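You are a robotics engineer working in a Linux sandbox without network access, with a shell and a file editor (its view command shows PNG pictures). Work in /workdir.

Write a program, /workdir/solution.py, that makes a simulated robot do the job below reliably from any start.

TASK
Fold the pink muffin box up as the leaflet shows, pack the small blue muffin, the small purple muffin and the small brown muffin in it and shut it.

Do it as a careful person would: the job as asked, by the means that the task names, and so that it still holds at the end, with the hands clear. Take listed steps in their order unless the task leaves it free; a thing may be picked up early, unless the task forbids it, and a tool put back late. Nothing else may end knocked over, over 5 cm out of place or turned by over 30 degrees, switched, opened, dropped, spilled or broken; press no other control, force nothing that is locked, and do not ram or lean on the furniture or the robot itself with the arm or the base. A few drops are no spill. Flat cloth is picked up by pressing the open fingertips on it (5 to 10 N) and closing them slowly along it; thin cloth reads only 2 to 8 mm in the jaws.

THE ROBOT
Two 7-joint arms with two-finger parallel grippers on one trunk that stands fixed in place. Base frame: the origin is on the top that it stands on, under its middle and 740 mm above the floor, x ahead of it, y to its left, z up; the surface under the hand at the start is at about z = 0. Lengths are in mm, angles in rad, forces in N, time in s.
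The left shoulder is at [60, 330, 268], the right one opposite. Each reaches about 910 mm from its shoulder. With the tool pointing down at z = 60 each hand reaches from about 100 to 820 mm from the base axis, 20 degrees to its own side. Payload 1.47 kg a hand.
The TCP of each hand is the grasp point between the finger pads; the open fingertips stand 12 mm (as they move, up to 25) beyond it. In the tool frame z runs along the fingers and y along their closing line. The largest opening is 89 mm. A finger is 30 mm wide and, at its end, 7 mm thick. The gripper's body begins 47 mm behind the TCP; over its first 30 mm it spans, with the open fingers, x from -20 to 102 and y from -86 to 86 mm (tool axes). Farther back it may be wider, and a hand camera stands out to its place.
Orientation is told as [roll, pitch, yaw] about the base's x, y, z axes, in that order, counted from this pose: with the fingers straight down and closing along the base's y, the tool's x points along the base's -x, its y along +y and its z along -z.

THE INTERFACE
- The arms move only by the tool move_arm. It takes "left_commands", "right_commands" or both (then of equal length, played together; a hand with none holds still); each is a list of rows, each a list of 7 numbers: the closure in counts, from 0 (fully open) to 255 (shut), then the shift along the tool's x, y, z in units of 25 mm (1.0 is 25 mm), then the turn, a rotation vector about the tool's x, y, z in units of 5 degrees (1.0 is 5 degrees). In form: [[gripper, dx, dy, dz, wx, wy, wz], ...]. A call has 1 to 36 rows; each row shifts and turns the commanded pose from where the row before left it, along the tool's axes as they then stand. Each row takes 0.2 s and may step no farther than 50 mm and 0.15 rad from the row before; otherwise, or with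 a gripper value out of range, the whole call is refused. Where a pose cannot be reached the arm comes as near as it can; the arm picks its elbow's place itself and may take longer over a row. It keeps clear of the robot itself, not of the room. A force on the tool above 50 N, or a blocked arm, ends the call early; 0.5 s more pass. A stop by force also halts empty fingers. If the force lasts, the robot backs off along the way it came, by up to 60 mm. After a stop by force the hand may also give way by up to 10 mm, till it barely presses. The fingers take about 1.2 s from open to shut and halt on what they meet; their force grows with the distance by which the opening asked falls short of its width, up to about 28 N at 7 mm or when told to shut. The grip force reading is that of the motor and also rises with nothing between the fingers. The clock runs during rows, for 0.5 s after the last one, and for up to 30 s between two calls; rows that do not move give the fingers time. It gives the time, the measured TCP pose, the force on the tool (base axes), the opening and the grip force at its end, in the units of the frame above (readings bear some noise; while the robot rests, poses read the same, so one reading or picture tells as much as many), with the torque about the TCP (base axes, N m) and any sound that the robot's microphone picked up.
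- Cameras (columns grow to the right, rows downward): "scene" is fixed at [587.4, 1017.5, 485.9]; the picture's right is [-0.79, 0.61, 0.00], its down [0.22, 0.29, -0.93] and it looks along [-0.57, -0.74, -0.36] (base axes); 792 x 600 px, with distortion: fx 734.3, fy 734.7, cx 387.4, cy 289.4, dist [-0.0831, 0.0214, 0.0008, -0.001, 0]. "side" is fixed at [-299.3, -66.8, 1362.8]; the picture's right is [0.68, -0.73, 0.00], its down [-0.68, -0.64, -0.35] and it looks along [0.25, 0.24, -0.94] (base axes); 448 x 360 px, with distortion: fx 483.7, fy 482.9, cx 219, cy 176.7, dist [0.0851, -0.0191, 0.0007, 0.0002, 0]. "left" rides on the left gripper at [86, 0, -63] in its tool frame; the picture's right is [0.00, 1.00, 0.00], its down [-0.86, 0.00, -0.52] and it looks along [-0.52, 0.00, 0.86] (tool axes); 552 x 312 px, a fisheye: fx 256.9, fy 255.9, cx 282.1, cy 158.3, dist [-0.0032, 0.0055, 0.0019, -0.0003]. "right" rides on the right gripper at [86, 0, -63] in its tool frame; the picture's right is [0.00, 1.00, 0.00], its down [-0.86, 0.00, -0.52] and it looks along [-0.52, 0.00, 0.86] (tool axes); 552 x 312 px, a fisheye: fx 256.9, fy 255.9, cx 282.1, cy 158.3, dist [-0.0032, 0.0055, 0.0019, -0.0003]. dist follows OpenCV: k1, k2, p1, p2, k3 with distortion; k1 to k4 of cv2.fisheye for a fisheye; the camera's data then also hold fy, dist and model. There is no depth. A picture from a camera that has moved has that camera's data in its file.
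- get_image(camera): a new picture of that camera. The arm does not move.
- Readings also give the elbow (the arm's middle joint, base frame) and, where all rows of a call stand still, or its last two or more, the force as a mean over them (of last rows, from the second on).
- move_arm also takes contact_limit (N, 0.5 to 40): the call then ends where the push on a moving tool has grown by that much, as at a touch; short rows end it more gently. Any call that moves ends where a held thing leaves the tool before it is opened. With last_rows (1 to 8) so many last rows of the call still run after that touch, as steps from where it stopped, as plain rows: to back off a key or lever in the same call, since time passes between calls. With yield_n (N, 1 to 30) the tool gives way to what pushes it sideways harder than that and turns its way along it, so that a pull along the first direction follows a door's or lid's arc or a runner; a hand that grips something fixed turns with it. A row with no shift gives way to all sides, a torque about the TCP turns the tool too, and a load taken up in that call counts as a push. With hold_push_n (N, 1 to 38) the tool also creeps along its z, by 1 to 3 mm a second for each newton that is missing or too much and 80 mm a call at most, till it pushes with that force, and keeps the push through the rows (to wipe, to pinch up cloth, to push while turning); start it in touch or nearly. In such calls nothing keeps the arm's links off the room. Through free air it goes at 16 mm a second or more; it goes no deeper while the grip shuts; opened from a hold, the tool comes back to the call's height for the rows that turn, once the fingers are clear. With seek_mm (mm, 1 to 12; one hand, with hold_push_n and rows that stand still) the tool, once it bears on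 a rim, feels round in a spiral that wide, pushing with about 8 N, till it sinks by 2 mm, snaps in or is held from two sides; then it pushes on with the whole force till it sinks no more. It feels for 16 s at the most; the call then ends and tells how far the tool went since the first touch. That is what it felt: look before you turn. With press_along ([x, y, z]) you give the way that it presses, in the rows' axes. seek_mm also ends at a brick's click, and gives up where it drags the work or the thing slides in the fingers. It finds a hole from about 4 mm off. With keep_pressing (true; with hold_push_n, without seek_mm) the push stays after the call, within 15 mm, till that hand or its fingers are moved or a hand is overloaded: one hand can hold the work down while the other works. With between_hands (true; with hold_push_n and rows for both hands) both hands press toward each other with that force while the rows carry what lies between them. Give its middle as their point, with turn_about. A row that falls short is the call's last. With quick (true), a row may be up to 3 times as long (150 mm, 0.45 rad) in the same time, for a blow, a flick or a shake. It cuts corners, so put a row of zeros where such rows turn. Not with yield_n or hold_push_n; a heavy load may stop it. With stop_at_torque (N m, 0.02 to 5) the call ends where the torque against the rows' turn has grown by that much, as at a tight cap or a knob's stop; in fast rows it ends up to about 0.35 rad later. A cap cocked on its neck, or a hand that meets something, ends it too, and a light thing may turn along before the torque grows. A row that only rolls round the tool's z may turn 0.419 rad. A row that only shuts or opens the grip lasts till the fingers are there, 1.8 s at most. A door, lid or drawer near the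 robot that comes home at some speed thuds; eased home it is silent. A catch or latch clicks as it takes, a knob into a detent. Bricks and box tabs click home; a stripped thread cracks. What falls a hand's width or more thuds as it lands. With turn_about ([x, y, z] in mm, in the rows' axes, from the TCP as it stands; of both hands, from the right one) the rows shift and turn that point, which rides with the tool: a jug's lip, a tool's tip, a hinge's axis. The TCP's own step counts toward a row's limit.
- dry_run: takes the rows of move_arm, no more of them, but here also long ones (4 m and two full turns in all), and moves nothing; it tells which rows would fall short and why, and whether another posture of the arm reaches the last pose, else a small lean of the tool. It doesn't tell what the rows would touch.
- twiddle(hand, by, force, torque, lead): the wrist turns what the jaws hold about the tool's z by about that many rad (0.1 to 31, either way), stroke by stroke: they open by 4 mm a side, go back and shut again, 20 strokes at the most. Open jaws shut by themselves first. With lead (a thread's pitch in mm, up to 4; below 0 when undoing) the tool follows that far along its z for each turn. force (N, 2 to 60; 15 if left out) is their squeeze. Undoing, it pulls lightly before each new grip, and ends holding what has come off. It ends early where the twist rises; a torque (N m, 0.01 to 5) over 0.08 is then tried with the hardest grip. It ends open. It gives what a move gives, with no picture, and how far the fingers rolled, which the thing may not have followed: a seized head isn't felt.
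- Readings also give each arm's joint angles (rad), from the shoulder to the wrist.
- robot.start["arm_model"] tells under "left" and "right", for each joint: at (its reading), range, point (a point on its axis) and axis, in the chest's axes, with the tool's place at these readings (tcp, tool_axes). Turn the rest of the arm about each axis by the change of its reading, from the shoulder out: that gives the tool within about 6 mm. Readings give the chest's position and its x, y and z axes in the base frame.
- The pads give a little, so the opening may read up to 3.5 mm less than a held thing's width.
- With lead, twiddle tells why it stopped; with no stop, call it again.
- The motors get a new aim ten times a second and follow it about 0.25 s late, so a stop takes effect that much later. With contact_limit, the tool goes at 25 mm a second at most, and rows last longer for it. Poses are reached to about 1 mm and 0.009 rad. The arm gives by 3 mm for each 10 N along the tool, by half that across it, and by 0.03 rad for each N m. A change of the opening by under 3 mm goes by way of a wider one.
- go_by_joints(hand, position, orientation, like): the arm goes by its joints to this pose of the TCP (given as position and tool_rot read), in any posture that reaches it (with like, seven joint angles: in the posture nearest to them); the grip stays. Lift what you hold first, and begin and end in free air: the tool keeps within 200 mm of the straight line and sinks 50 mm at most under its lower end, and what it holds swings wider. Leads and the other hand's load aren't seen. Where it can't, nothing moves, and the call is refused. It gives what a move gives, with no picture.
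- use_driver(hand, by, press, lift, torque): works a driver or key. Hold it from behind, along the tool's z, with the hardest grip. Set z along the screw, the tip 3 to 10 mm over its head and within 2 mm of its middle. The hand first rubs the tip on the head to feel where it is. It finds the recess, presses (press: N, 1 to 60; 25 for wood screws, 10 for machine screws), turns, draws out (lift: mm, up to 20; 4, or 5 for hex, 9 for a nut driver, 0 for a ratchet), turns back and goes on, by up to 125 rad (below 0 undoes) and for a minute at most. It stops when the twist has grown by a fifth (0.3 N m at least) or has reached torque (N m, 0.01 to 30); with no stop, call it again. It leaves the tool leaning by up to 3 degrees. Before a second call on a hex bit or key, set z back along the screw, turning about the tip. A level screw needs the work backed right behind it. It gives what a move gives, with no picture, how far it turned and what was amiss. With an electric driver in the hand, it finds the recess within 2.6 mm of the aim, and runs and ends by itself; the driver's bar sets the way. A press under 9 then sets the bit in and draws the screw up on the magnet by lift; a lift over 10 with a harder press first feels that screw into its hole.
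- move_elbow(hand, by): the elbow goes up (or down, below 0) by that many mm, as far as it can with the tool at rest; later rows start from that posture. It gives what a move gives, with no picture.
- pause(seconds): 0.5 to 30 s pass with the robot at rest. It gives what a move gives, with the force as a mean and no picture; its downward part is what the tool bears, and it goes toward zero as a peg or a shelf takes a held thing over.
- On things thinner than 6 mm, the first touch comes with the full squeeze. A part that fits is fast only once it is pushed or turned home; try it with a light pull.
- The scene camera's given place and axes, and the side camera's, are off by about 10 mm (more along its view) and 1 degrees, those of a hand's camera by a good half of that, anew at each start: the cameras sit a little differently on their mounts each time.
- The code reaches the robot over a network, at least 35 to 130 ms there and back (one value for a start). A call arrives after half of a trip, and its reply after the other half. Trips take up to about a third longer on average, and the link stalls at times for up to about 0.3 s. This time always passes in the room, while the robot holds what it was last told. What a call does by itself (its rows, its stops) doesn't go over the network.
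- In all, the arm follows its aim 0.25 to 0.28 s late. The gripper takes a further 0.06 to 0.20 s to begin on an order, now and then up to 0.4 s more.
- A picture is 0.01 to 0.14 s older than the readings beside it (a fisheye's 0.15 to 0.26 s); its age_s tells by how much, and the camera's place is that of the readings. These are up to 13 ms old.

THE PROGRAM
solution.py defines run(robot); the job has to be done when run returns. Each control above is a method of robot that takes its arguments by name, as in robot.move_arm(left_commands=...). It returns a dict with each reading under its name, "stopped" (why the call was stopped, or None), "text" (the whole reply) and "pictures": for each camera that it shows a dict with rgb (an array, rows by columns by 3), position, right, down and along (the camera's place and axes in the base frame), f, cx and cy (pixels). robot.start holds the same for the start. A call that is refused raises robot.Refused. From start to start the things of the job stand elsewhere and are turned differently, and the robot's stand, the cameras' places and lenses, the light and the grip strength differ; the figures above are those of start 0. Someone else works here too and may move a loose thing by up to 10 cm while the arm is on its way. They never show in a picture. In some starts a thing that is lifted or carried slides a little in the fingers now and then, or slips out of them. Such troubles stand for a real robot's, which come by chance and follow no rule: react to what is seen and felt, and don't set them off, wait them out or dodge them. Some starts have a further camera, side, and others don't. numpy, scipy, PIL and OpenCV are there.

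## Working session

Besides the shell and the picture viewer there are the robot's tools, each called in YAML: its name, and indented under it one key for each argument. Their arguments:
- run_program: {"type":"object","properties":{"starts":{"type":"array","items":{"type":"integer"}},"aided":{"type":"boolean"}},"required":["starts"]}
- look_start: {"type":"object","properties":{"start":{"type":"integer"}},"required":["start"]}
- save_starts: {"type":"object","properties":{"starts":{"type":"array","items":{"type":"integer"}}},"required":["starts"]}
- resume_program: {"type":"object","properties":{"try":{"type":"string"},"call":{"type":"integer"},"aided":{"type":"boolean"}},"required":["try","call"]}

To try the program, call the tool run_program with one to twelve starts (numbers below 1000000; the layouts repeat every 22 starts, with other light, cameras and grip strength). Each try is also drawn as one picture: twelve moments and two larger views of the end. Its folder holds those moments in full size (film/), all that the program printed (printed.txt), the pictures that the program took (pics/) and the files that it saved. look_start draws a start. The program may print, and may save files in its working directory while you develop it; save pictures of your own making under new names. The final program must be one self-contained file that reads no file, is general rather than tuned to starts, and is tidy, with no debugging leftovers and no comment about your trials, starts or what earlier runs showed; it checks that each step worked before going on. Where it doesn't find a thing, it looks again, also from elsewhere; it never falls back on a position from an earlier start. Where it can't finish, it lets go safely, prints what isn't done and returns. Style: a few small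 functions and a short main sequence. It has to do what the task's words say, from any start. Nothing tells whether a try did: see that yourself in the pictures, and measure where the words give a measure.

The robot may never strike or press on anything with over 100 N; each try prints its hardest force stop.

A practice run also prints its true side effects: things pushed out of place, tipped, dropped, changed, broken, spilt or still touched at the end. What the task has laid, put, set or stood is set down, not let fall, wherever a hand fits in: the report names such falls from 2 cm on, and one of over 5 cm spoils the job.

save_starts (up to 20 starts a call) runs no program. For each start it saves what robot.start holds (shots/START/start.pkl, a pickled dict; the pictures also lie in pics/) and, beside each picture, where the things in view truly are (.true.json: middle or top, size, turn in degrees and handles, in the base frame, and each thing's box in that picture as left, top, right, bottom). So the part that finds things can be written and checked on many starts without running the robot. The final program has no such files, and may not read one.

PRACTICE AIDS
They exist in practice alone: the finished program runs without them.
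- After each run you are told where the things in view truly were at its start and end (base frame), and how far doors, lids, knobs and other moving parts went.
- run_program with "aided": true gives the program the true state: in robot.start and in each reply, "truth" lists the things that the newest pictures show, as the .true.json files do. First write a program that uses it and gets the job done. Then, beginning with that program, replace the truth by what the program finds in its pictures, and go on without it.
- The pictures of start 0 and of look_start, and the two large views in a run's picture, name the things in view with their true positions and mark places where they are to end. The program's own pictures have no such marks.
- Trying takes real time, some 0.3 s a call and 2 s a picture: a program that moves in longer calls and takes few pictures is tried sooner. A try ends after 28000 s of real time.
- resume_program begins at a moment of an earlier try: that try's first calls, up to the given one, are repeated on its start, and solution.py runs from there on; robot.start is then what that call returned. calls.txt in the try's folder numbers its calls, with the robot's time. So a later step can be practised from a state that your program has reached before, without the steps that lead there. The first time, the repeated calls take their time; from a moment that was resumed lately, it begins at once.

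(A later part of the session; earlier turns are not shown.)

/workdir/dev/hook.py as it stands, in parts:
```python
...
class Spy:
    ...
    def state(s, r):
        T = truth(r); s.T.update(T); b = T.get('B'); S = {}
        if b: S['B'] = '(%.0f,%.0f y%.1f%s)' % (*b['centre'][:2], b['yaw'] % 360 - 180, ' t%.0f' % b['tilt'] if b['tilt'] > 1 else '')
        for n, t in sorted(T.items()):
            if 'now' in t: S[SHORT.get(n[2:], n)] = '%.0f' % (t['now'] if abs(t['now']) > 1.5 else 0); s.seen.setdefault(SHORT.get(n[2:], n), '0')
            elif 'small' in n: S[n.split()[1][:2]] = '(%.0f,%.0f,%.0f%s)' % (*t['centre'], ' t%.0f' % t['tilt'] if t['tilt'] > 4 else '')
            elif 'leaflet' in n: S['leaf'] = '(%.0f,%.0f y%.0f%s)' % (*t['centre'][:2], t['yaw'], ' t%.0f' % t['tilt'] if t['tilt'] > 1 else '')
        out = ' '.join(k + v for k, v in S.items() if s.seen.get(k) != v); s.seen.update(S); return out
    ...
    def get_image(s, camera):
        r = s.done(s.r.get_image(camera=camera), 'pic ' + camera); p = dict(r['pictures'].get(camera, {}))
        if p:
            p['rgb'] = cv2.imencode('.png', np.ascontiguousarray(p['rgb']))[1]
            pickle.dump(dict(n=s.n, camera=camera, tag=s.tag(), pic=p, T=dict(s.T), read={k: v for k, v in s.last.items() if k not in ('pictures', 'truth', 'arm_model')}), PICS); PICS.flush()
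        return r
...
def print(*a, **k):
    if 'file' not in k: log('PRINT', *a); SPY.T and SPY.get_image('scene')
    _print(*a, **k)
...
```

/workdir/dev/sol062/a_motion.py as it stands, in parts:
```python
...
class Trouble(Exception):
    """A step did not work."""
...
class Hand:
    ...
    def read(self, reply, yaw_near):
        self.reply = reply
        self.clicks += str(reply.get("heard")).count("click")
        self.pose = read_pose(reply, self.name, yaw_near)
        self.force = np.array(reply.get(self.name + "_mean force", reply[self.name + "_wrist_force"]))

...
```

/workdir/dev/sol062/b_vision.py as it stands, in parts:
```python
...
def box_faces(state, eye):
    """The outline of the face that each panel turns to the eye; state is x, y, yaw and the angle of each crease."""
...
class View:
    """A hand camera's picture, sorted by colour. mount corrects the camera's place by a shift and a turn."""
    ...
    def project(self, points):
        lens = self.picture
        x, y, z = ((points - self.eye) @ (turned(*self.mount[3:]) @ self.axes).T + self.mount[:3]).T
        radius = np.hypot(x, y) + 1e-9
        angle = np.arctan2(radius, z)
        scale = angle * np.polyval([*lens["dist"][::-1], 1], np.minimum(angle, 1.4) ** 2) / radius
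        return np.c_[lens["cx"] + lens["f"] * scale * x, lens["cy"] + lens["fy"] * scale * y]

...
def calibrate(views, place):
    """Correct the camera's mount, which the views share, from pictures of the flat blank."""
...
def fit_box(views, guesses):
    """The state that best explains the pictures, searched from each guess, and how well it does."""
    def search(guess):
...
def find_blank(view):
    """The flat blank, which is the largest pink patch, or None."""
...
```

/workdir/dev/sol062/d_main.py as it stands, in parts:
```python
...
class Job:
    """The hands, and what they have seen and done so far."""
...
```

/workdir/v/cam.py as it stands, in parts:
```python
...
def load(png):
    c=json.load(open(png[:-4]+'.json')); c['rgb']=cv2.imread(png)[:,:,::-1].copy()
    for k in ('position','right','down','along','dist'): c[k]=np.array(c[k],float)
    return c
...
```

View /workdir/v/m.png

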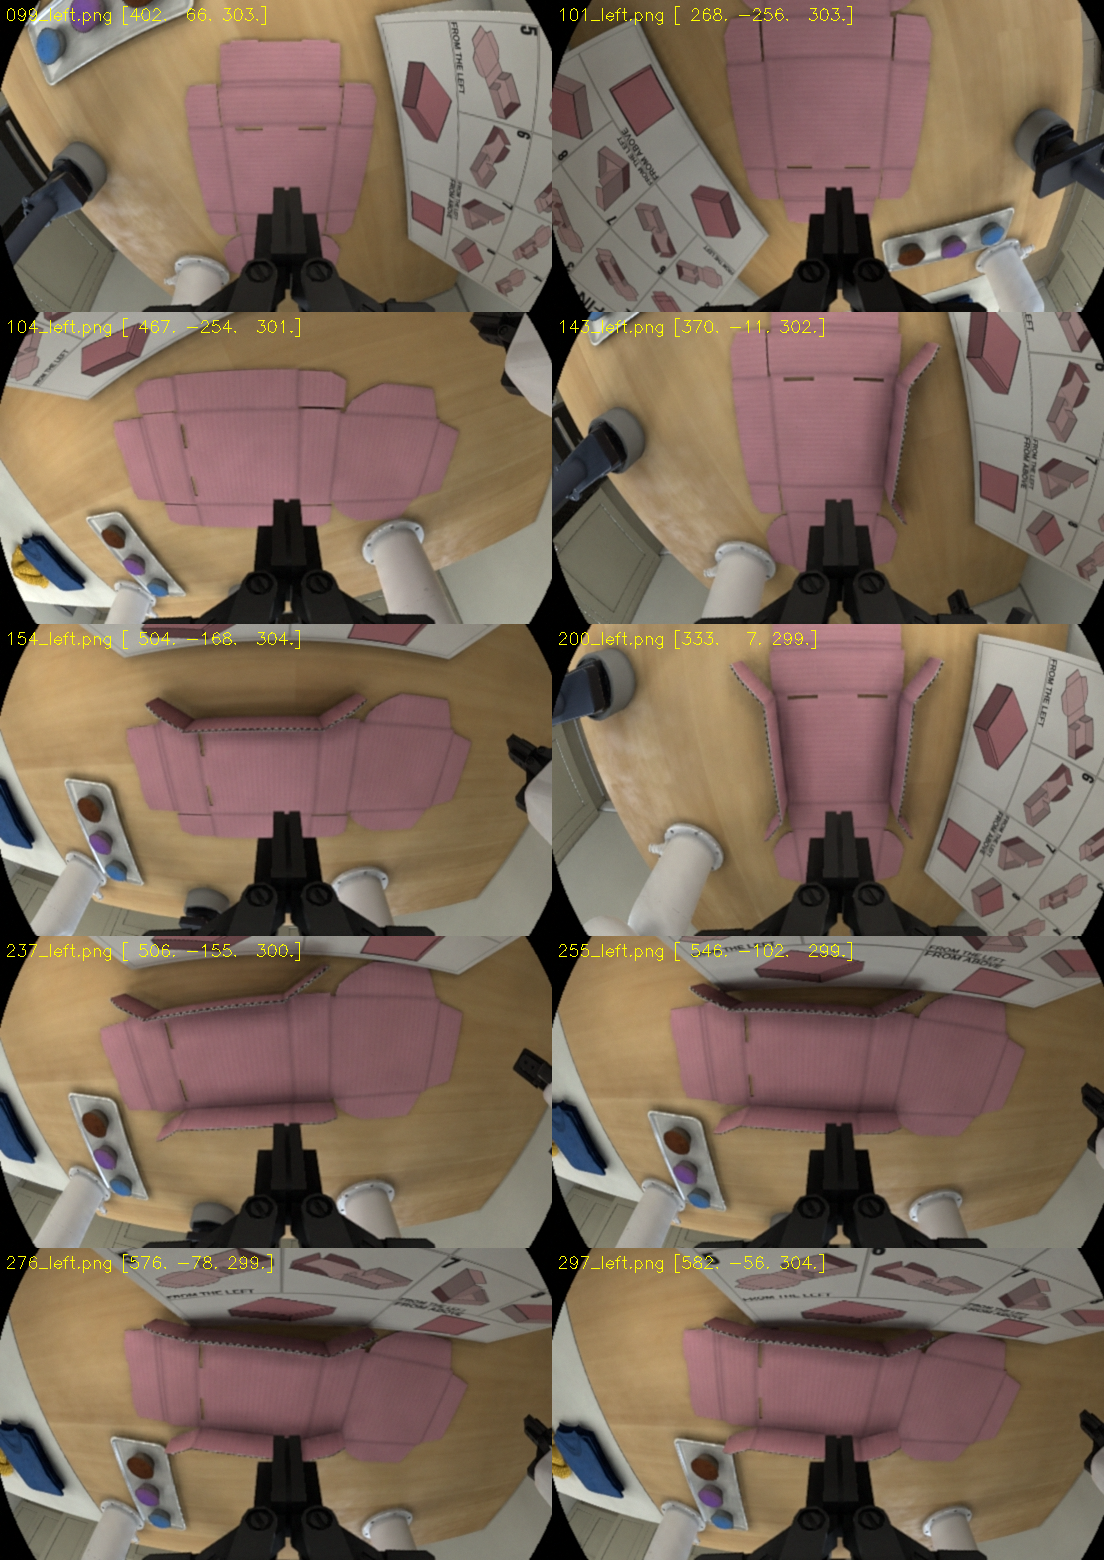

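```bash
cd /workdir; cat > solution.py <<'E'
import numpy as np
def show(r):
    print({k:r[k] for k in r if k.endswith(('position','wrist_force','grip_width','tool_rot','clock'))}, r.get('stopped'))
    for t in r.get('truth',[]):
        if 'box' in t['name']: print('  ',t['name'],np.round(t['centre']),round(t.get('yaw',0),1),t.get('now'))
def run(robot):
    show(robot.start)
    for c in ('left','right','side','scene'):
        try: r=robot.get_image(camera=c)
        except Exception as e: print(e); continue
    show(r)
E
cat dev/jump.py
```

```text
import sys,glob,re,numpy as np
for d in sorted(x for p in sys.argv[1:] for x in glob.glob('/workdir/runs/'+p+'*')):
    try: L=open(d+'/log.txt').read().split('\n')
    except: continue
    P={}; out=[]
    for l in L:
        if not l.startswith('#'): continue
        w=l.split()[1]
        for n,x,y in re.findall(r' (B|bl|br|pu|leaf)\((-?\d+),(-?\d+)',l):
            p=np.array([float(x),float(y)])
            if n in P and np.linalg.norm(p-P[n])>7:
                ok = (n=='B' and w in('drag_blank','carry','push_box')) or (n=='leaf' and 'leaflet' in w) or (n in('bl','br','pu') and (w in('swing_to','set_muffin','push_box') or np.linalg.norm(P[n]-P['B'])<260 and abs(p-P['B']).max()<70))
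                if not ok: out.append('%s %s %s %s'%(l.split()[0],w,n,(p-P[n]).astype(int)))
            P[n]=p
    print(d[14:],'; '.join(out))
```

resume_program:
  try: "062_start3017"
  call: 172
  aided: true

```text
start 3017: the program crashed; ended at 320 s after 4 calls; force stops 2, the hardest at 50 N; side effects: muffin box front is still touched; muffin box roll is still touched; muffin box inner is still touched; picture: runs/063_start3017/film.png
truly, at the start (base frame, mm): pink muffin box middle [74.0, -149.0, 2.0], turned 174.0 degrees; small blue muffin middle [98.0, 196.0, 21.0], turned 83.0 degrees; pink muffin box inside top [74.0, -151.0, 3.0], turned 174.0 degrees; small purple muffin middle [186.0, 193.0, 21.0], turned 153.0 degrees; small brown muffin middle [273.0, 174.0, 21.0], turned -137.0 degrees; box leaflet middle [336.0, -176.0, 133.0], turned -89.0 degrees; pink muffin box left side middle [176.0, -159.0, 2.0], turned to -0.0 degrees (shut 90.0, open 0.0); pink muffin box left front ear middle [187.0, -53.0, 2.0], turned to -0.0 degrees (shut 90.0, open 0.0); long platter middle [186.0, 189.0, 6.0], turned -97.0 degrees; pink muffin box left back ear middle [165.0, -266.0, 2.0], turned to 0.0 degrees (shut 90.0, open 0.0)
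truly, at the end (base frame, mm): pink muffin box middle [349.0, -139.0, 2.0], turned 159.0 degrees; small blue muffin middle [98.0, 196.0, 21.0], turned 83.0 degrees; pink muffin box inside top [348.0, -140.0, 3.0], turned 159.0 degrees; small purple muffin middle [186.0, 193.0, 21.0], turned 153.0 degrees; pink muffin box right front ear middle [291.0, -2.0, 2.0], turned to 0.0 degrees (shut 90.0, open 0.0); pink muffin box wall top middle [397.0, -11.0, 2.0], turned to -0.2 degrees (shut 90.0, open 0.0); pink muffin box inner wall middle [407.0, 16.0, 2.0], turned to 0.3 degrees (shut 90.0, open 0.0); pink muffin box front wall middle [387.0, -38.0, 2.0], turned to -0.1 degrees (shut 90.0, open 0.0); pink muffin box back wall middle [311.0, -239.0, 2.0], turned to 0.0 degrees (shut 90.0, open 0.0); pink muffin box right side middle [253.0, -102.0, 2.0], turned to 0.1 degrees (shut 90.0, open 0.0); pink muffin box left back ear middle [406.0, -274.0, 2.0], turned to 0.2 degrees (shut 90.0, open 0.0); pink muffin box lid middle [275.0, -334.0, 2.0], turned to 0.0 degrees (shut 90.0, open 0.0); pink muffin box left front ear middle [482.0, -74.0, 2.0], turned to 0.3 degrees (shut 90.0, open 0.0); pink muffin box left lid wing middle [359.0, -370.0, 2.0], turned to 0.0 degrees (shut 90.0, open 0.0); pink muffin box right back ear middle [216.0, -202.0, 2.0], turned to 0.1 degrees (shut 90.0, open 0.0); pink muffin box left side middle [444.0, -175.0, 2.0], turned to 0.1 degrees (shut 90.0, open 0.0)
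truly, parts that move: pink muffin box left side turns from 90 (shut) to 0 (open) degrees: -0 at the start, -0 to 1.2 on the way, 0.1 at the end; pink muffin box left front ear turns from 90 (shut) to 0 (open) degrees: -0 at the start, -0 to 0.4 on the way, 0.3 at the end; pink muffin box left back ear turns from 90 (shut) to 0 (open) degrees: 0 at the start, 0 to 0.2 on the way, 0.2 at the end; pink muffin box front wall turns from 90 (shut) to 0 (open) degrees: -0 at the start, -0.1 to 0.1 on the way, -0.1 at the end; pink muffin box wall top turns from 90 (shut) to 0 (open) degrees: -0 at the start, -0.2 to -0 on the way, -0.2 at the end; pink muffin box back wall turns from 90 (shut) to 0 (open) degrees: -0 at the start, -0 to 0.1 on the way, 0 at the end; pink muffin box inner wall turns from 90 (shut) to 0 (open) degrees: 0 at the start, 0 to 0.3 on the way, 0.3 at the end; pink muffin box left lid wing turns from 90 (shut) to 0 (open) degrees: 0 at the start, 0 to 0 on the way, 0 at the end
{'clock': 320.1, 'left_position': [337.9, 21.4, 27.3], 'left_tool_rot': [0.078, 0.026, 1.597], 'left_wrist_force': [-3.1, 3.6, 14.8], 'left_grip_width': 0.0, 'right_position': [336.5, -245.2, 138.5], 'right_tool_rot': [0.003, -0.004, -1.55], 'right_wrist_force': [1.0, -0.6, -0.2], 'right_grip_width': 0.0, 'chest position': [-0.1, -0.0, 268.0]} None
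   pink muffin box [ 349. -139.    2.] 159.0 None
   pink muffin box right front ear [291.  -2.   2.] 0 0.0
   pink muffin box wall top [397. -11.   2.] 0 -0.2
   pink muffin box inner wall [407.  16.   2.] 0 0.3
   pink muffin box front wall [387. -38.   2.] 0 -0.1
   pink muffin box back wall [ 311. -239.    2.] 0 0.0
   pink muffin box right side [ 253. -102.    2.] 0 0.1
   pink muffin box left back ear [ 406. -274.    2.] 0 0.2
   pink muffin box lid [ 275. -334.    2.] 0 0.0
   pink muffin box left front ear [482. -74.   2.] 0 0.3
   pink muffin box left lid wing [ 359. -370.    2.] 0 0.0
   pink muffin box right back ear [ 216. -202.    2.] 0 0.1
   pink muffin box left side [ 444. -175.    2.] 0 0.1
{} None
   pink muffin box [ 349. -139.    2.] 159.0 None
Traceback (most recent call last):
  File "solution.py", line 11, in run
    show(r)
    ~~~~^^^
  File "solution.py", line 5, in show
    if 'box' in t['name']: print('  ',t['name'],np.round(t['centre']),round(t.get('yaw',0),1),t.get('now'))
                                                         ~^^^^^^^^^^
KeyError: 'centre'
```

```bash
cd /workdir; dev/mk; cat sol/b_vision.py
```

```text
# ------------------------------------------------------------------ vision

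SIDES = {"far": 1, "near": -1}


def across(*half):
    """The outline of a panel that lies on the blank's middle line, from its half."""
    return [(-half[0][0], half[0][1]), *half, *[(-u, v) for u, v in half[:0:-1]]]


def beside(name):
    """The panels on the side that is far from the robot or near to it."""
    ear = [(78, 78), (126, 78), (126, 118), (117, 137), (78, 137)]
    outlines = {"side": ("floor", [(76.5, -78), (76.5, 78), (127.5, 78), (127.5, -78)]),
                "front ear": (name + " side", ear),
                "back ear": (name + " side", [(u, -v) for u, v in ear]),
                "wing": ("lid", [(72, -139), (72, -280), (115.5, -264), (115.5, -192), (110, -172), (94, -150)])}
    return {f"{name} {part}": (parent, [(SIDES[name] * u, v) for u, v in outline])
            for part, (parent, outline) in outlines.items()}


# Each panel with the one that it hangs on and its outline on the flat blank; the first edge is its crease.
PANELS = {
    "floor": (None, across((76.5, -81.5), (76.5, 81.5))),
    "front wall": ("floor", across((76.5, 81.5), (76.5, 132.5))),
    "wall top": ("front wall", across((74, 132.5), (74, 139.5))),
    "inner wall": ("wall top", across((73, 139.5), (70, 189))),
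    "back wall": ("floor", across((76.5, -81.5), (76.5, -132.5))),
    "lid": ("back wall", across((72, -132.5), (72, -285.5))),
    "flap": ("lid", across((68, -285.5), (56, -329))),
    **beside("far"), **beside("near")}
CREASES = list(PANELS)[1:]
FLAT = np.zeros(len(CREASES))
LOWEST = np.array([-90 if "ear" in crease.split() else -22 for crease in CREASES])


class Box(Frame):
    """The box's frame with the angle of each crease."""

    def __init__(self, state):
        super().__init__(*state[:3])
        self.state, self.angles = state, dict(zip(CREASES, state[3:]))


def edge_points(corners, spacing=6):
    """Points all round an outline."""
    corners = np.array(corners, float)
    return np.vstack([np.linspace(a, b, int(np.linalg.norm(b - a) / spacing) + 1, endpoint=False)
                      for a, b in zip(corners, np.roll(corners, -1, 0))])


FACES = {name: edge_points([(u, v, 1.5) for u, v in outline]) for name, (_, outline) in PANELS.items()}
HINGES = {name: normal((face[1] - face[0]) * (np.cross(face.mean(0) - face[0], UP) @ (face[1] - face[0])))
          for name, face in FACES.items()}


def box_faces(state, eye):
    """The outline of the face that each panel turns to the eye; state is x, y, yaw and the angle of each crease."""
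    placed = {"floor": (turned(0, 0, state[2]), np.r_[state[:2], 0])}
    for name, angle in zip(CREASES, state[3:]):
        fold, hinge = turned(*angle * HINGES[name]), FACES[name][0]
        axes, origin = placed[PANELS[name][0]]
        placed[name] = axes @ fold, origin + axes @ (hinge - fold @ hinge)
    return [FACES[name] @ axes.T + origin + 1.5 * axes[:, 2] * np.tanh((eye - origin) @ axes[:, 2] / 20)
            for name, (axes, origin) in placed.items()]


def leaflet_face(place, margin=0):
    """The lower part of the leaflet's sloping board; place is the middle of its foot and its yaw."""
    foot, top = -margin, 100
    return [edge_points([Frame(*place).point(0.5 * s, side * (210 + margin), 0.866 * s)
                         for s, side in ((foot, -1), (foot, 1), (top, 1), (top, -1))], 20)]


def morph(mask, operation, size):
    kernel = cv2.getStructuringElement(cv2.MORPH_ELLIPSE, (size, size))
    return cv2.morphologyEx(mask.astype(np.uint8), operation, kernel) > 0


def depth_in(mask):
    return cv2.distanceTransform(mask.astype(np.uint8), cv2.DIST_L2, cv2.DIST_MASK_PRECISE)


def sample(image, pixels):
    return map_coordinates(image.astype(np.float32), pixels.T[::-1], order=1)


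class View:
    """A hand camera's picture, sorted by colour. mount corrects the camera's place by a shift and a turn."""

    def __init__(self, picture, mount):
        self.picture, self.mount, self.eye = picture, mount, np.array(picture["position"])
        self.axes = np.array([picture[axis] for axis in ("right", "down", "along")])
        light = cv2.GaussianBlur(picture["rgb"].astype(np.float32), (0, 0), 0.8)
        red, green, blue = np.log(light + 4).transpose(2, 0, 1)
        magenta, warmth, brightness = red + blue - 2 * green, red - blue, light.max(2)
        pink = (0.09 < magenta) & (magenta < 0.7) & (abs(warmth - 0.3) < 0.35) & (brightness > 15)
        warmth -= np.median(warmth[pink]) if pink.sum() > 500 else 0.3
        self.pink = morph(morph(pink, cv2.MORPH_OPEN, 3), cv2.MORPH_CLOSE, 5)
        self.wood = morph((brightness > 30) & (magenta < 0.09) & (warmth > 0.02), cv2.MORPH_OPEN, 3) & ~self.pink
        self.white = (brightness > 45) & (warmth > -0.4) & ~self.pink & ~self.wood
        table = (abs(red - green - 0.17) < 0.17) & (abs(blue - green + 0.42) < 0.18) & (brightness > 45)
        redder, bluer = (hue - np.median(hue[table]) for hue in (red - green, blue - green))
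        self.muffins = {"blue": (redder < -0.22) & (bluer - redder > 0.8) & (brightness > 35),
                        "purple": (redder > -0.05) & (bluer > 0.66),
                        "brown": (redder > 0.16) & (bluer < 0.16)}

    def project(self, points):
        lens = self.picture
        x, y, z = ((points - self.eye) @ (turned(*self.mount[3:]) @ self.axes).T + self.mount[:3]).T
        radius = np.hypot(x, y) + 1e-9
        angle = np.arctan2(radius, z)
        scale = angle * np.polyval([*lens["dist"][::-1], 1], np.minimum(angle, 1.4) ** 2) / radius
        return np.c_[lens["cx"] + lens["f"] * scale * x, lens["cy"] + lens["fy"] * scale * y]

    def draw(self, faces):
        mask = np.zeros(self.pink.shape, np.uint8)
        pixels = np.round(16 * self.project(np.vstack(faces))).astype(np.int32)
        for outline in np.split(pixels, np.cumsum([len(face) for face in faces])[:-1]):
            cv2.fillPoly(mask, [outline], 1, shift=4)
        return mask > 0

    def patches(self, mask, z):
        """The patches of a mask as they would lie on the table at this height: middle, area and width of each."""
        x, y = np.meshgrid(np.arange(-100, 620, 2), np.arange(-600, 800, 2))
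        laid = sample(mask, self.project(np.c_[x.ravel(), y.ravel(), np.full(x.size, z)])).reshape(x.shape) > 0.5
        laid = morph(morph(laid, cv2.MORPH_CLOSE, 3), cv2.MORPH_OPEN, 5).astype(np.uint8)
        for outline in cv2.findContours(laid, cv2.RETR_EXTERNAL, cv2.CHAIN_APPROX_NONE)[0]:
            moments = cv2.moments(outline)
            middle = 2 * np.array([moments["m10"], moments["m01"]]) / max(moments["m00"], 1) + [x[0, 0], y[0, 0]]
            yield middle, 4 * moments["m00"], 4 * cv2.minEnclosingCircle(outline)[1]


def climb(score, state, steps, rounds):
    """Search along each number of the state in turn, with ever finer steps."""
    best = score(state)
    for halving in range(rounds):
        moves, better = np.diag(steps)[np.nonzero(steps)] / 2 ** halving, True
        while better:
            better = False
            for move in (*moves, *-moves):
                while (trial := score(state + move)) > best:
                    state, best, better = state + move, trial, True
    return state


def outline_misfit(view, state):
    """A function of the state: how far the box's outline lies from the pink one, where that meets the table."""
    faces = box_faces(state, view.eye)
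    pixels = view.project(np.vstack(faces))
    hidden = morph(~view.pink & ~view.wood, cv2.MORPH_OPEN, 5)
    hidden[[0, -1]] = hidden[:, [0, -1]] = True
    inside = depth_in(morph(view.draw(faces), cv2.MORPH_CLOSE, 7))
    used = (sample(inside, pixels) < 1.5) & (sample(depth_in(~hidden), pixels) > 5)
    distance = cv2.GaussianBlur(depth_in(~view.pink) - depth_in(view.pink), (0, 0), 1)
    return lambda tried: sample(distance, view.project(np.vstack(box_faces(tried, view.eye))[used]))


def refine(views, numbers, spread, state_of):
    """Nudge the numbers until the outline fits. Returns them and the share of the outline that does."""
    def misses_at(tried):
        return np.concatenate([misfit(state_of(tried)) for misfit in misfits])

    expected = numbers
    for scale in (6, 4, 3, 2, 1.5, 1.5, 1, 1):
        misfits = [outline_misfit(view, state_of(numbers)) for view in views]
        misses = misses_at(numbers)
        slopes = np.array([(misses_at(numbers + nudge) - misses) / 0.1 for nudge in 0.1 * np.eye(len(numbers))])
        weighted = slopes * 0.3 / (1 + (misses / scale) ** 2)
        pull = weighted @ misses + (numbers - expected) / spread ** 2
        numbers = numbers - np.linalg.solve(weighted @ slopes.T + np.diag(1 / spread ** 2), pull)
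    return numbers, np.sum(abs(misses_at(numbers)) < 2.5) / max(len(misses), 100)


def calibrate(views, place):
    """Correct the camera's mount, which the views share, from pictures of the flat blank."""
    def state_of(numbers):
        views[0].mount[:] = numbers[3:]
        return np.r_[numbers[:3], FLAT]

    return refine(views, np.r_[place, np.zeros(6)], np.array([50, 50, 20, 4, 4, 6, 0.6, 0.6, 0.6]), state_of)


def fit_box(views, guesses):
    """The state that best explains the pictures, searched from each guess, and how well it does."""
    def search(guess):
        def score(state):
            if any(state[3:] < LOWEST):
                return -np.inf
            covered = sum(worth[view.draw(box_faces(state, view.eye))].sum() for view, worth in zip(views, worths))
            bends = abs(state - guess)[3:]
            return covered - 5 * bends.sum() - 50 * np.count_nonzero(bends) - (state[2] - guess[2]) ** 2

        state = climb(score, guess, np.r_[32, 32, 8, FLAT], 4)
        state = climb(score, state, np.r_[8, 8, 2, FLAT + 40], 3)
        return score(state), state

    worths = [view.pink.astype(np.int8) - view.wood for view in views]
    state = max(map(search, guesses), key=lambda found: found[0])[1]
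    return refine(views, state, np.r_[20, 20, 10, FLAT + 2], lambda numbers: numbers)


def find_blank(view):
    """The flat blank, which is the largest pink patch, or None."""
    middle, area, _ = max(view.patches(view.pink, 0), key=lambda patch: patch[1], default=(0, 0, 0))
    if area < 30000:
        return None
    state, share = fit_box([view], [np.r_[middle + (0, 55), 0, FLAT]])
    return Box(np.r_[state[:3], FLAT]) if share > 0.4 else None


def find_leaflet(view, guesses):
    """The place of the white board, which has the table or the blank round it, or None."""
    def score(place):
        board = view.draw(leaflet_face(place))
        border = view.draw(leaflet_face(place, 35)) & ~board
        if min(board.sum(), border.sum()) < 3000:
            return -1
        return ground[border].mean() - ground[board].mean()

    _, labels, stats, _ = cv2.connectedComponentsWithStats(view.pink.astype(np.uint8))
    ground = view.wood | view.pink & (stats[:, cv2.CC_STAT_AREA] > 4000)[labels]
    place = max((climb(score, np.array(guess, float), [32, 32, 8], 5) for guess in guesses), key=score)
    if score(place) > 0.7 and view.white[view.draw(leaflet_face(place))].mean() > 0.4:
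        return Frame(*place)
    return None


def find_muffins(view):
    """The place of each muffin in sight: a round patch of its colour and size."""
    found = {}
    for colour, mask in view.muffins.items():
        flaws = [(abs(np.log(max(area, 1) / 2100)) + 2 * abs(np.log(width / 55)), *middle)
                 for middle, area, width in view.patches(mask, 29)]
        if flaws and min(flaws)[0] < 1.1:
            found[colour] = np.array(min(flaws)[1:])
    return found
```

```bash
cd /workdir; cat runs/062_start3017/pics/200_left.json; grep -h -A34 "fold_ears" runs/061_start2207/log.txt | head -50 | cut -c1-220; ls runs | grep 061
```

```text
{"position": [332.7, 7.2, 299.0], "right": [1.0, -0.0027, -0.0027], "down": [-0.0009, -0.8546, 0.5193], "along": [-0.0036, -0.5193, -0.8546], "f": 256.9, "cx": 282.1, "cy": 158.3, "fy": 255.9, "dist": [-0.0032, 0.0055, 0.0019, -0.0003], "model": "fisheye", "age_s": 0.235}#156 fold_ears L[339.9 24.4 110.5] w0 |
#157 touch_down L[338.8 23.3 7.2] w0 |
#158 touch_down L[337.4 26.5 2.8] w0 row 7: TOUCH | RS88
#159 hold_down L[336.8 26.9 2.6] w0 F[ 2 -2 6] |
#160 hold_down L[336.8 26.9 2.4] w0 F[ 0 2 15] |
#161 fold_ears R[ 341.7 -244.1 109. ] w0 |
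#162 fold_ear R[ 219.7 -211.5 12.9] w0 |
#163 fold_ear R[ 270.3 -183.4 13.7] w12 | B(341,-133 y2.0) RBE168 RS90
#164 fold_ear R[ 291.4 -176.9 11.4] w76 | RBE91 RS88
#165 fold_ear R[ 290.7 -177.9 95.9] w76 |
#166 fold_ear R[ 471.9 -207.5 9.8] w0 |
#167 fold_ear R[ 413.7 -177.3 14.7] w11 | B(340,-132 y2.0) LBE170 LS89
#168 fold_ear R[ 391.8 -175.7 10.6] w76 | LBE92
#169 fold_ear R[ 390.3 -175.6 96.2] w76 |
#170 rise L[332.7 29.8 92. ] w0 |
#171 fold_ears R[ 373.8 -284. 109.5] w0 |
#172 touch_down R[ 374.5 -284.7 6.6] w0 |
#173 touch_down R[ 373.2 -283. 2.7] w0 row 6: TOUCH |
#174 hold_down R[ 372.7 -283.2 2.7] w0 F[2 1 6] | B(339,-132 y2.0)
#175 hold_down R[ 372.6 -283.2 2.5] w0 F[-2 1 15] |
#176 fold_ears L[438.9 -23.9 112.3] w0 |
#177 fold_ear L[464.3 -49.8 15.7] w0 |
#178 fold_ear L[413.1 -87.5 10. ] w12 F[-2 1 0] | B(339,-133 y2.0) LFE172 LS86
#179 fold_ear L[391. -92.7 9.2] w77 | LFE93 LS87
#180 fold_ear L[390.9 -93.1 96.1] w77 | LBE91
#181 fold_ear L[212.7 -57.2 8.6] w0 |
#182 fold_ear L[267.8 -87.9 12.4] w12 | B(341,-133 y1.0) RFE169 RS89
#183 fold_ear L[291.4 -93. 13.1] w76 | RFE90 RS87
#184 fold_ear L[290.4 -91.4 99.2] w76 |
#185 rise R[ 368.4 -285.6 94.3] w0 |
#186 park_right R[ 431.2 -433.6 106.1] w0 |
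#187 fold L[ 429.5 -156. 215.1] w0 |
#188 fold pic left |
  SEE [ 342.7 -133.1    0.6] err [ 1.7 -0.1 -0.4] q1.00 
#189 fold_front L[339.5 77.9 110.8] w0 |
#190 fold_front R[ 358.1 -196.8 106.2] w0 |
#191 touch_down R[ 341.9 -189.4 11.7] w0 |
#192 touch_down R[ 340.6 -190.5 7.5] w0 row 6: TOUCH |
#193 hold_down R[ 339.7 -192.5 7. ] w0 F[ 2 5 12] | B(340,-135 y1.0)
#194 hold_down R[ 339.7 -192.4 6.5] w0 F[-3 -4 28] |
#195 lift_panel L[340.7 81.3 5.3] w0 |
#196 lift_panel L[340.2 79.1 2.3] w0 |
#197 lift_panel L[339.7 77.8 1. ] w0 |
#198 seat L[339.3 68.6 -0.1] w0 row 11: TOUCH | B(341,-135 y1.0)
#199 seat L[339.2 68.6 -0.1] w0 F[-1 8 2] |
#200 swing L[339.5 67.2 13.3] w0 F[ 0 12 0] | FW2 IW4 WT5
#201 swing L[339.8 61.6 25.5] w0 F[ 0 18 5] | B(341,-136 y1.0) FW0 IW15 WT14
#202 swing L[340.7 39.7 45.3] w0 F[-5 9 12] | IW59 WT6
#203 fold_panel L[340.7 72.2 35.1] w0 | IW26 WT0
#204 fold_panel L[339.8 70.3 23.7] w0 |
061_start2205
061_start2207
061_start2208
061_start2209
061_start2210
061_start2211
061_start2212
061_start2213
061_start2214
061_start2215
061_start2216
061_start2217
```

```bash
cd /workdir; cat sol/*.py > /tmp/fin.py; cat > dev/off.py <<'E'
import sys,json,glob,cv2,numpy as np
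sys.path.insert(0,'/tmp'); import fin as S
np.set_printoptions(precision=1,suppress=True,linewidth=200)
def view(f,mount):
    p=json.load(open(f.replace('.png','.json'))); p['rgb']=cv2.imread(f)[...,::-1].copy(); return S.View(p,mount)
d='/workdir/runs/062_start3017/pics/%03d_left.png'
mount=np.zeros(6)
vs=[view(d%n,mount) for n in (99,101,104)]
b=S.find_blank(vs[-1]); num,q=S.calibrate(vs,b.state[:3]); print(num,q)
st=np.r_[num[:3],S.FLAT]; folded=dict.fromkeys(S.CREASES,0)
ims=[]
def R(n): return {n+" side": 86, n+" front ear": -36, n+" back ear": -36}
EARS=S.EARS
for n,res,upd in ((143,R('far'),1),(154,{},0),(200,R('near'),1),(237,EARS,0),(255,EARS,0),(276,EARS,0),(297,EARS,0)):
    v=view(d%n,mount); base=st[:3].copy()
    if n==154: base=np.array([335,-135,0.])
    gs=[np.r_[base,list({**folded,**o}.values())] for o in ({},res)]
    st,q=S.fit_box([v],gs); print(n,st[:3],'%.2f'%q,{c:round(a) for c,a in zip(S.CREASES,st[3:]) if abs(a)>3})
    if upd: folded.update(res)
    im=np.clip(v.picture['rgb'][...,::-1]*1.6,0,255).astype(np.uint8); im=cv2.resize(im,None,fx=2,fy=2)
    for f in S.box_faces(st,v.eye): cv2.polylines(im,[np.round(2*v.project(f)+0.5).astype(np.int32)],True,(0,255,0),1)
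    if n>=200: ims.append(im[:460,200:900] if n>200 else im[:600,200:900])
cv2.imwrite('/workdir/v/m.png',np.hstack([np.vstack([ims[0],ims[1][:320]]),np.vstack([ims[2],ims[3]])]))
E
python3 dev/off.py
```

```text
[ 323.  -136.7  -20.5    2.9   -2.3    6.7    0.9   -0.4   -0. ] 0.9965457685664939
143 [ 320.5 -136.7  -21.2] 0.98 {'far side': 87, 'far front ear': -35, 'far back ear': -34}
154 [ 334.2 -132.9    0.1] 1.00 {'far side': 88, 'far front ear': -34, 'far back ear': -34}
200 [ 335.7 -135.2    0.9] 0.99 {'far side': 87, 'far front ear': -35, 'far back ear': -34, 'near side': 89, 'near front ear': -37, 'near back ear': -36}
237 [375.1 -81.7   4.1] 0.97 {'far side': 92, 'far front ear': -35, 'far back ear': -35, 'near side': 88, 'near front ear': -31}
255 [409.9 -58.8  -4.2] 0.93 {'far side': 96, 'far front ear': -36, 'far back ear': -36, 'near side': 88, 'near front ear': -32, 'near back ear': 5}
276 [416.4 -40.2  -7.1] 0.89 {'far side': 16, 'far front ear': -36, 'far back ear': -6, 'near side': 87, 'near front ear': -33, 'near back ear': 15}
297 [418.9 -25.7  -7.1] 0.89 {'far side': 6, 'far front ear': 91, 'far back ear': 41, 'near side': 84, 'near front ear': 91, 'near back ear': 22}
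```

View /workdir/v/m.png

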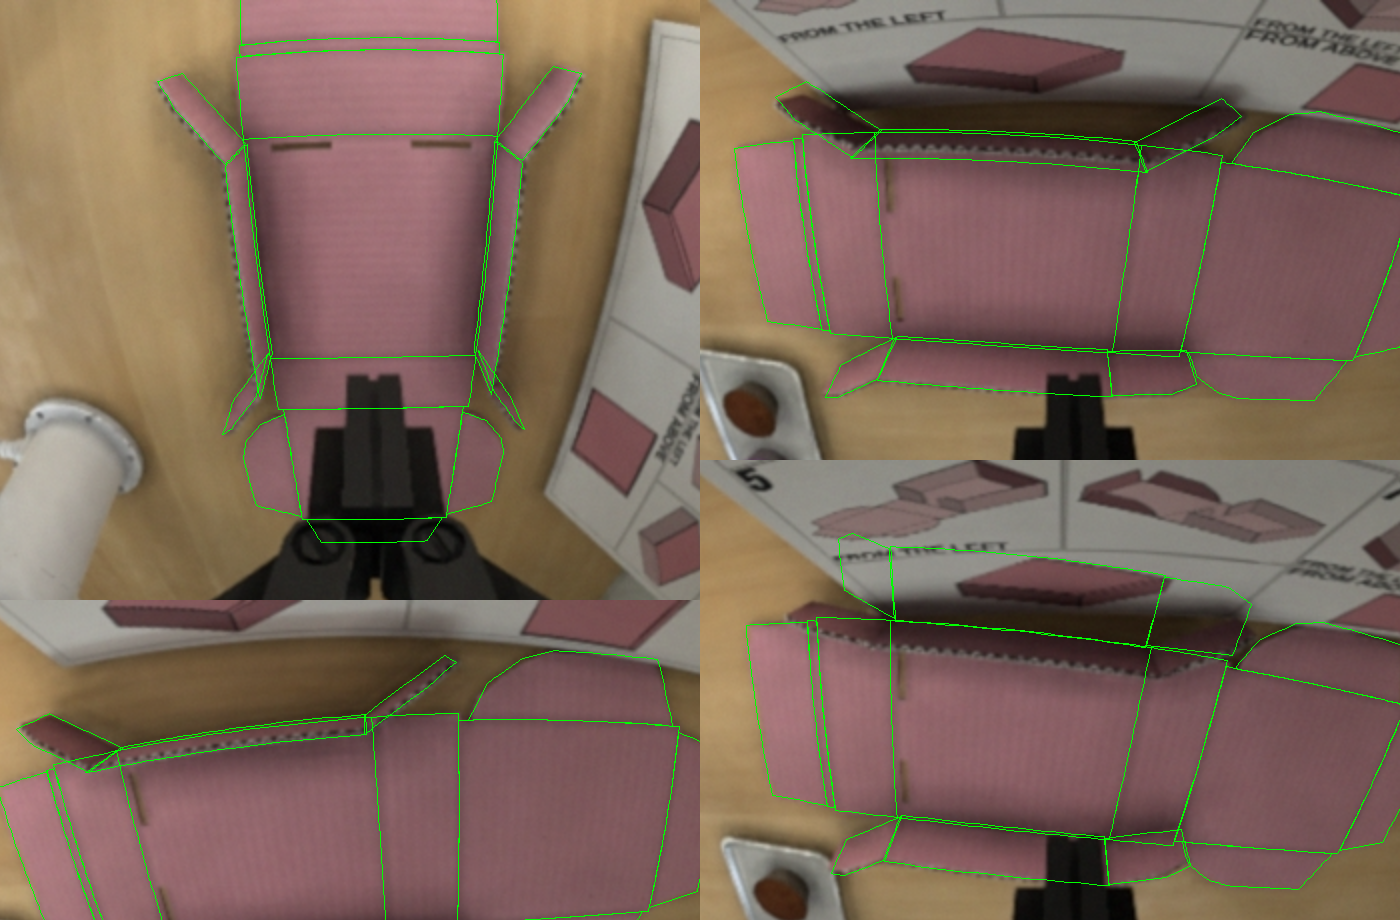

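```bash
cd /workdir; python3 - <<'E'
import glob,re,numpy as np
tot=0
for d in sorted(glob.glob('runs/*')):
    try: L=open(d+'/log.txt').read().split('\n')
    except: continue
    B=None; out=[]; n=0
    for l in L:
        if not l.startswith('#'): continue
        w=l.split()[1]
        m=re.search(r' B\((-?\d+),(-?\d+) y(-?[\d.]+)',l)
        if w=='fold_ear': n+=1
        if m:
            p=np.array(list(map(float,m.groups())))
            if B is not None and w=='fold_ear' and (np.linalg.norm((p-B)[:2])>4 or abs(p[2]-B[2])>2.5): out.append(l[:150]+'  d=%s'%(p-B))
            B=p
    if n: tot+=1
    if out and int(d[5:8])>=25: print(d); print('\n'.join(out))
print(tot)
E
```

```text
runs/052_start5
#142 fold_ear R[ 265.5 -177.7 15. ] w12 F[ 2 -2 0] | B(340,-133 y2.0) RBE172 RS86  d=[5. 0. 1.]
runs/054_start5
#153 fold_ear R[ 263.6 -178.6 12.8] w12 | B(337,-132 y3.0) RBE172 RS86  d=[4. 1. 2.]
runs/055_start28
#149 fold_ear R[265.8 -55.6 10.6] w12 F[ 2 -2 0] | B(340,-8 y2.0) RBE172 RFE-35 RS85  d=[5. 3. 1.]
runs/059_start1002
#150 fold_ear R[ 270.3 -178.8 12.2] w10 F[ 1 -2 0] | B(341,-132 y3.0) RBE172 RS89  d=[4. 1. 1.]
runs/059_start1003
#142 fold_ear R[406.7 -51.4 10.5] w11 | B(333,-9 y1.0) LBE170 LS90  d=[-5.  0. -1.]
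runs/060_start1018
#165 fold_ear R[269.5 -59.2 14. ] w12 F[ 2 -2 0] | B(343,-11 y3.0) RBE172 RS85  d=[5. 0. 1.]
runs/061_start2205
#157 fold_ear R[ 266.1 -180.6 12.2] w12 F[ 2 -2 0] | B(340,-135 y2.0) RBE172 RS86  d=[5. 1. 1.]
#161 fold_ear R[ 408.6 -177.9 12.2] w12 F[ 2 -2 0] | B(336,-134 y1.0) LBE170 LS92  d=[-4.  1. -1.]
runs/061_start2212
#166 fold_ear R[ 266.1 -185.2 13.5] w12 | B(340,-136 y3.0) RBE172 RS85  d=[5. 1. 1.]
runs/061_start2215
#164 fold_ear R[ 264.9 -182. 11.9] w12 F[ 1 -2 0] | B(339,-134 y2.0) RBE172 RS86  d=[4. 1. 1.]
#168 fold_ear R[ 408.2 -178.9 14.7] w12 | B(335,-133 y1.0) LBE170 LS91  d=[-4.  1. -1.]
100
```

```bash
cd /workdir; cat sol/*.py dev/hook.py > solution.py; cat >> solution.py <<'E'

def _stop(self): raise Trouble('dev stop')
_stop.__name__='stop'
Job.fold_front=_stop
E
python3 -m py_compile solution.py
```

```text
(no output)
```

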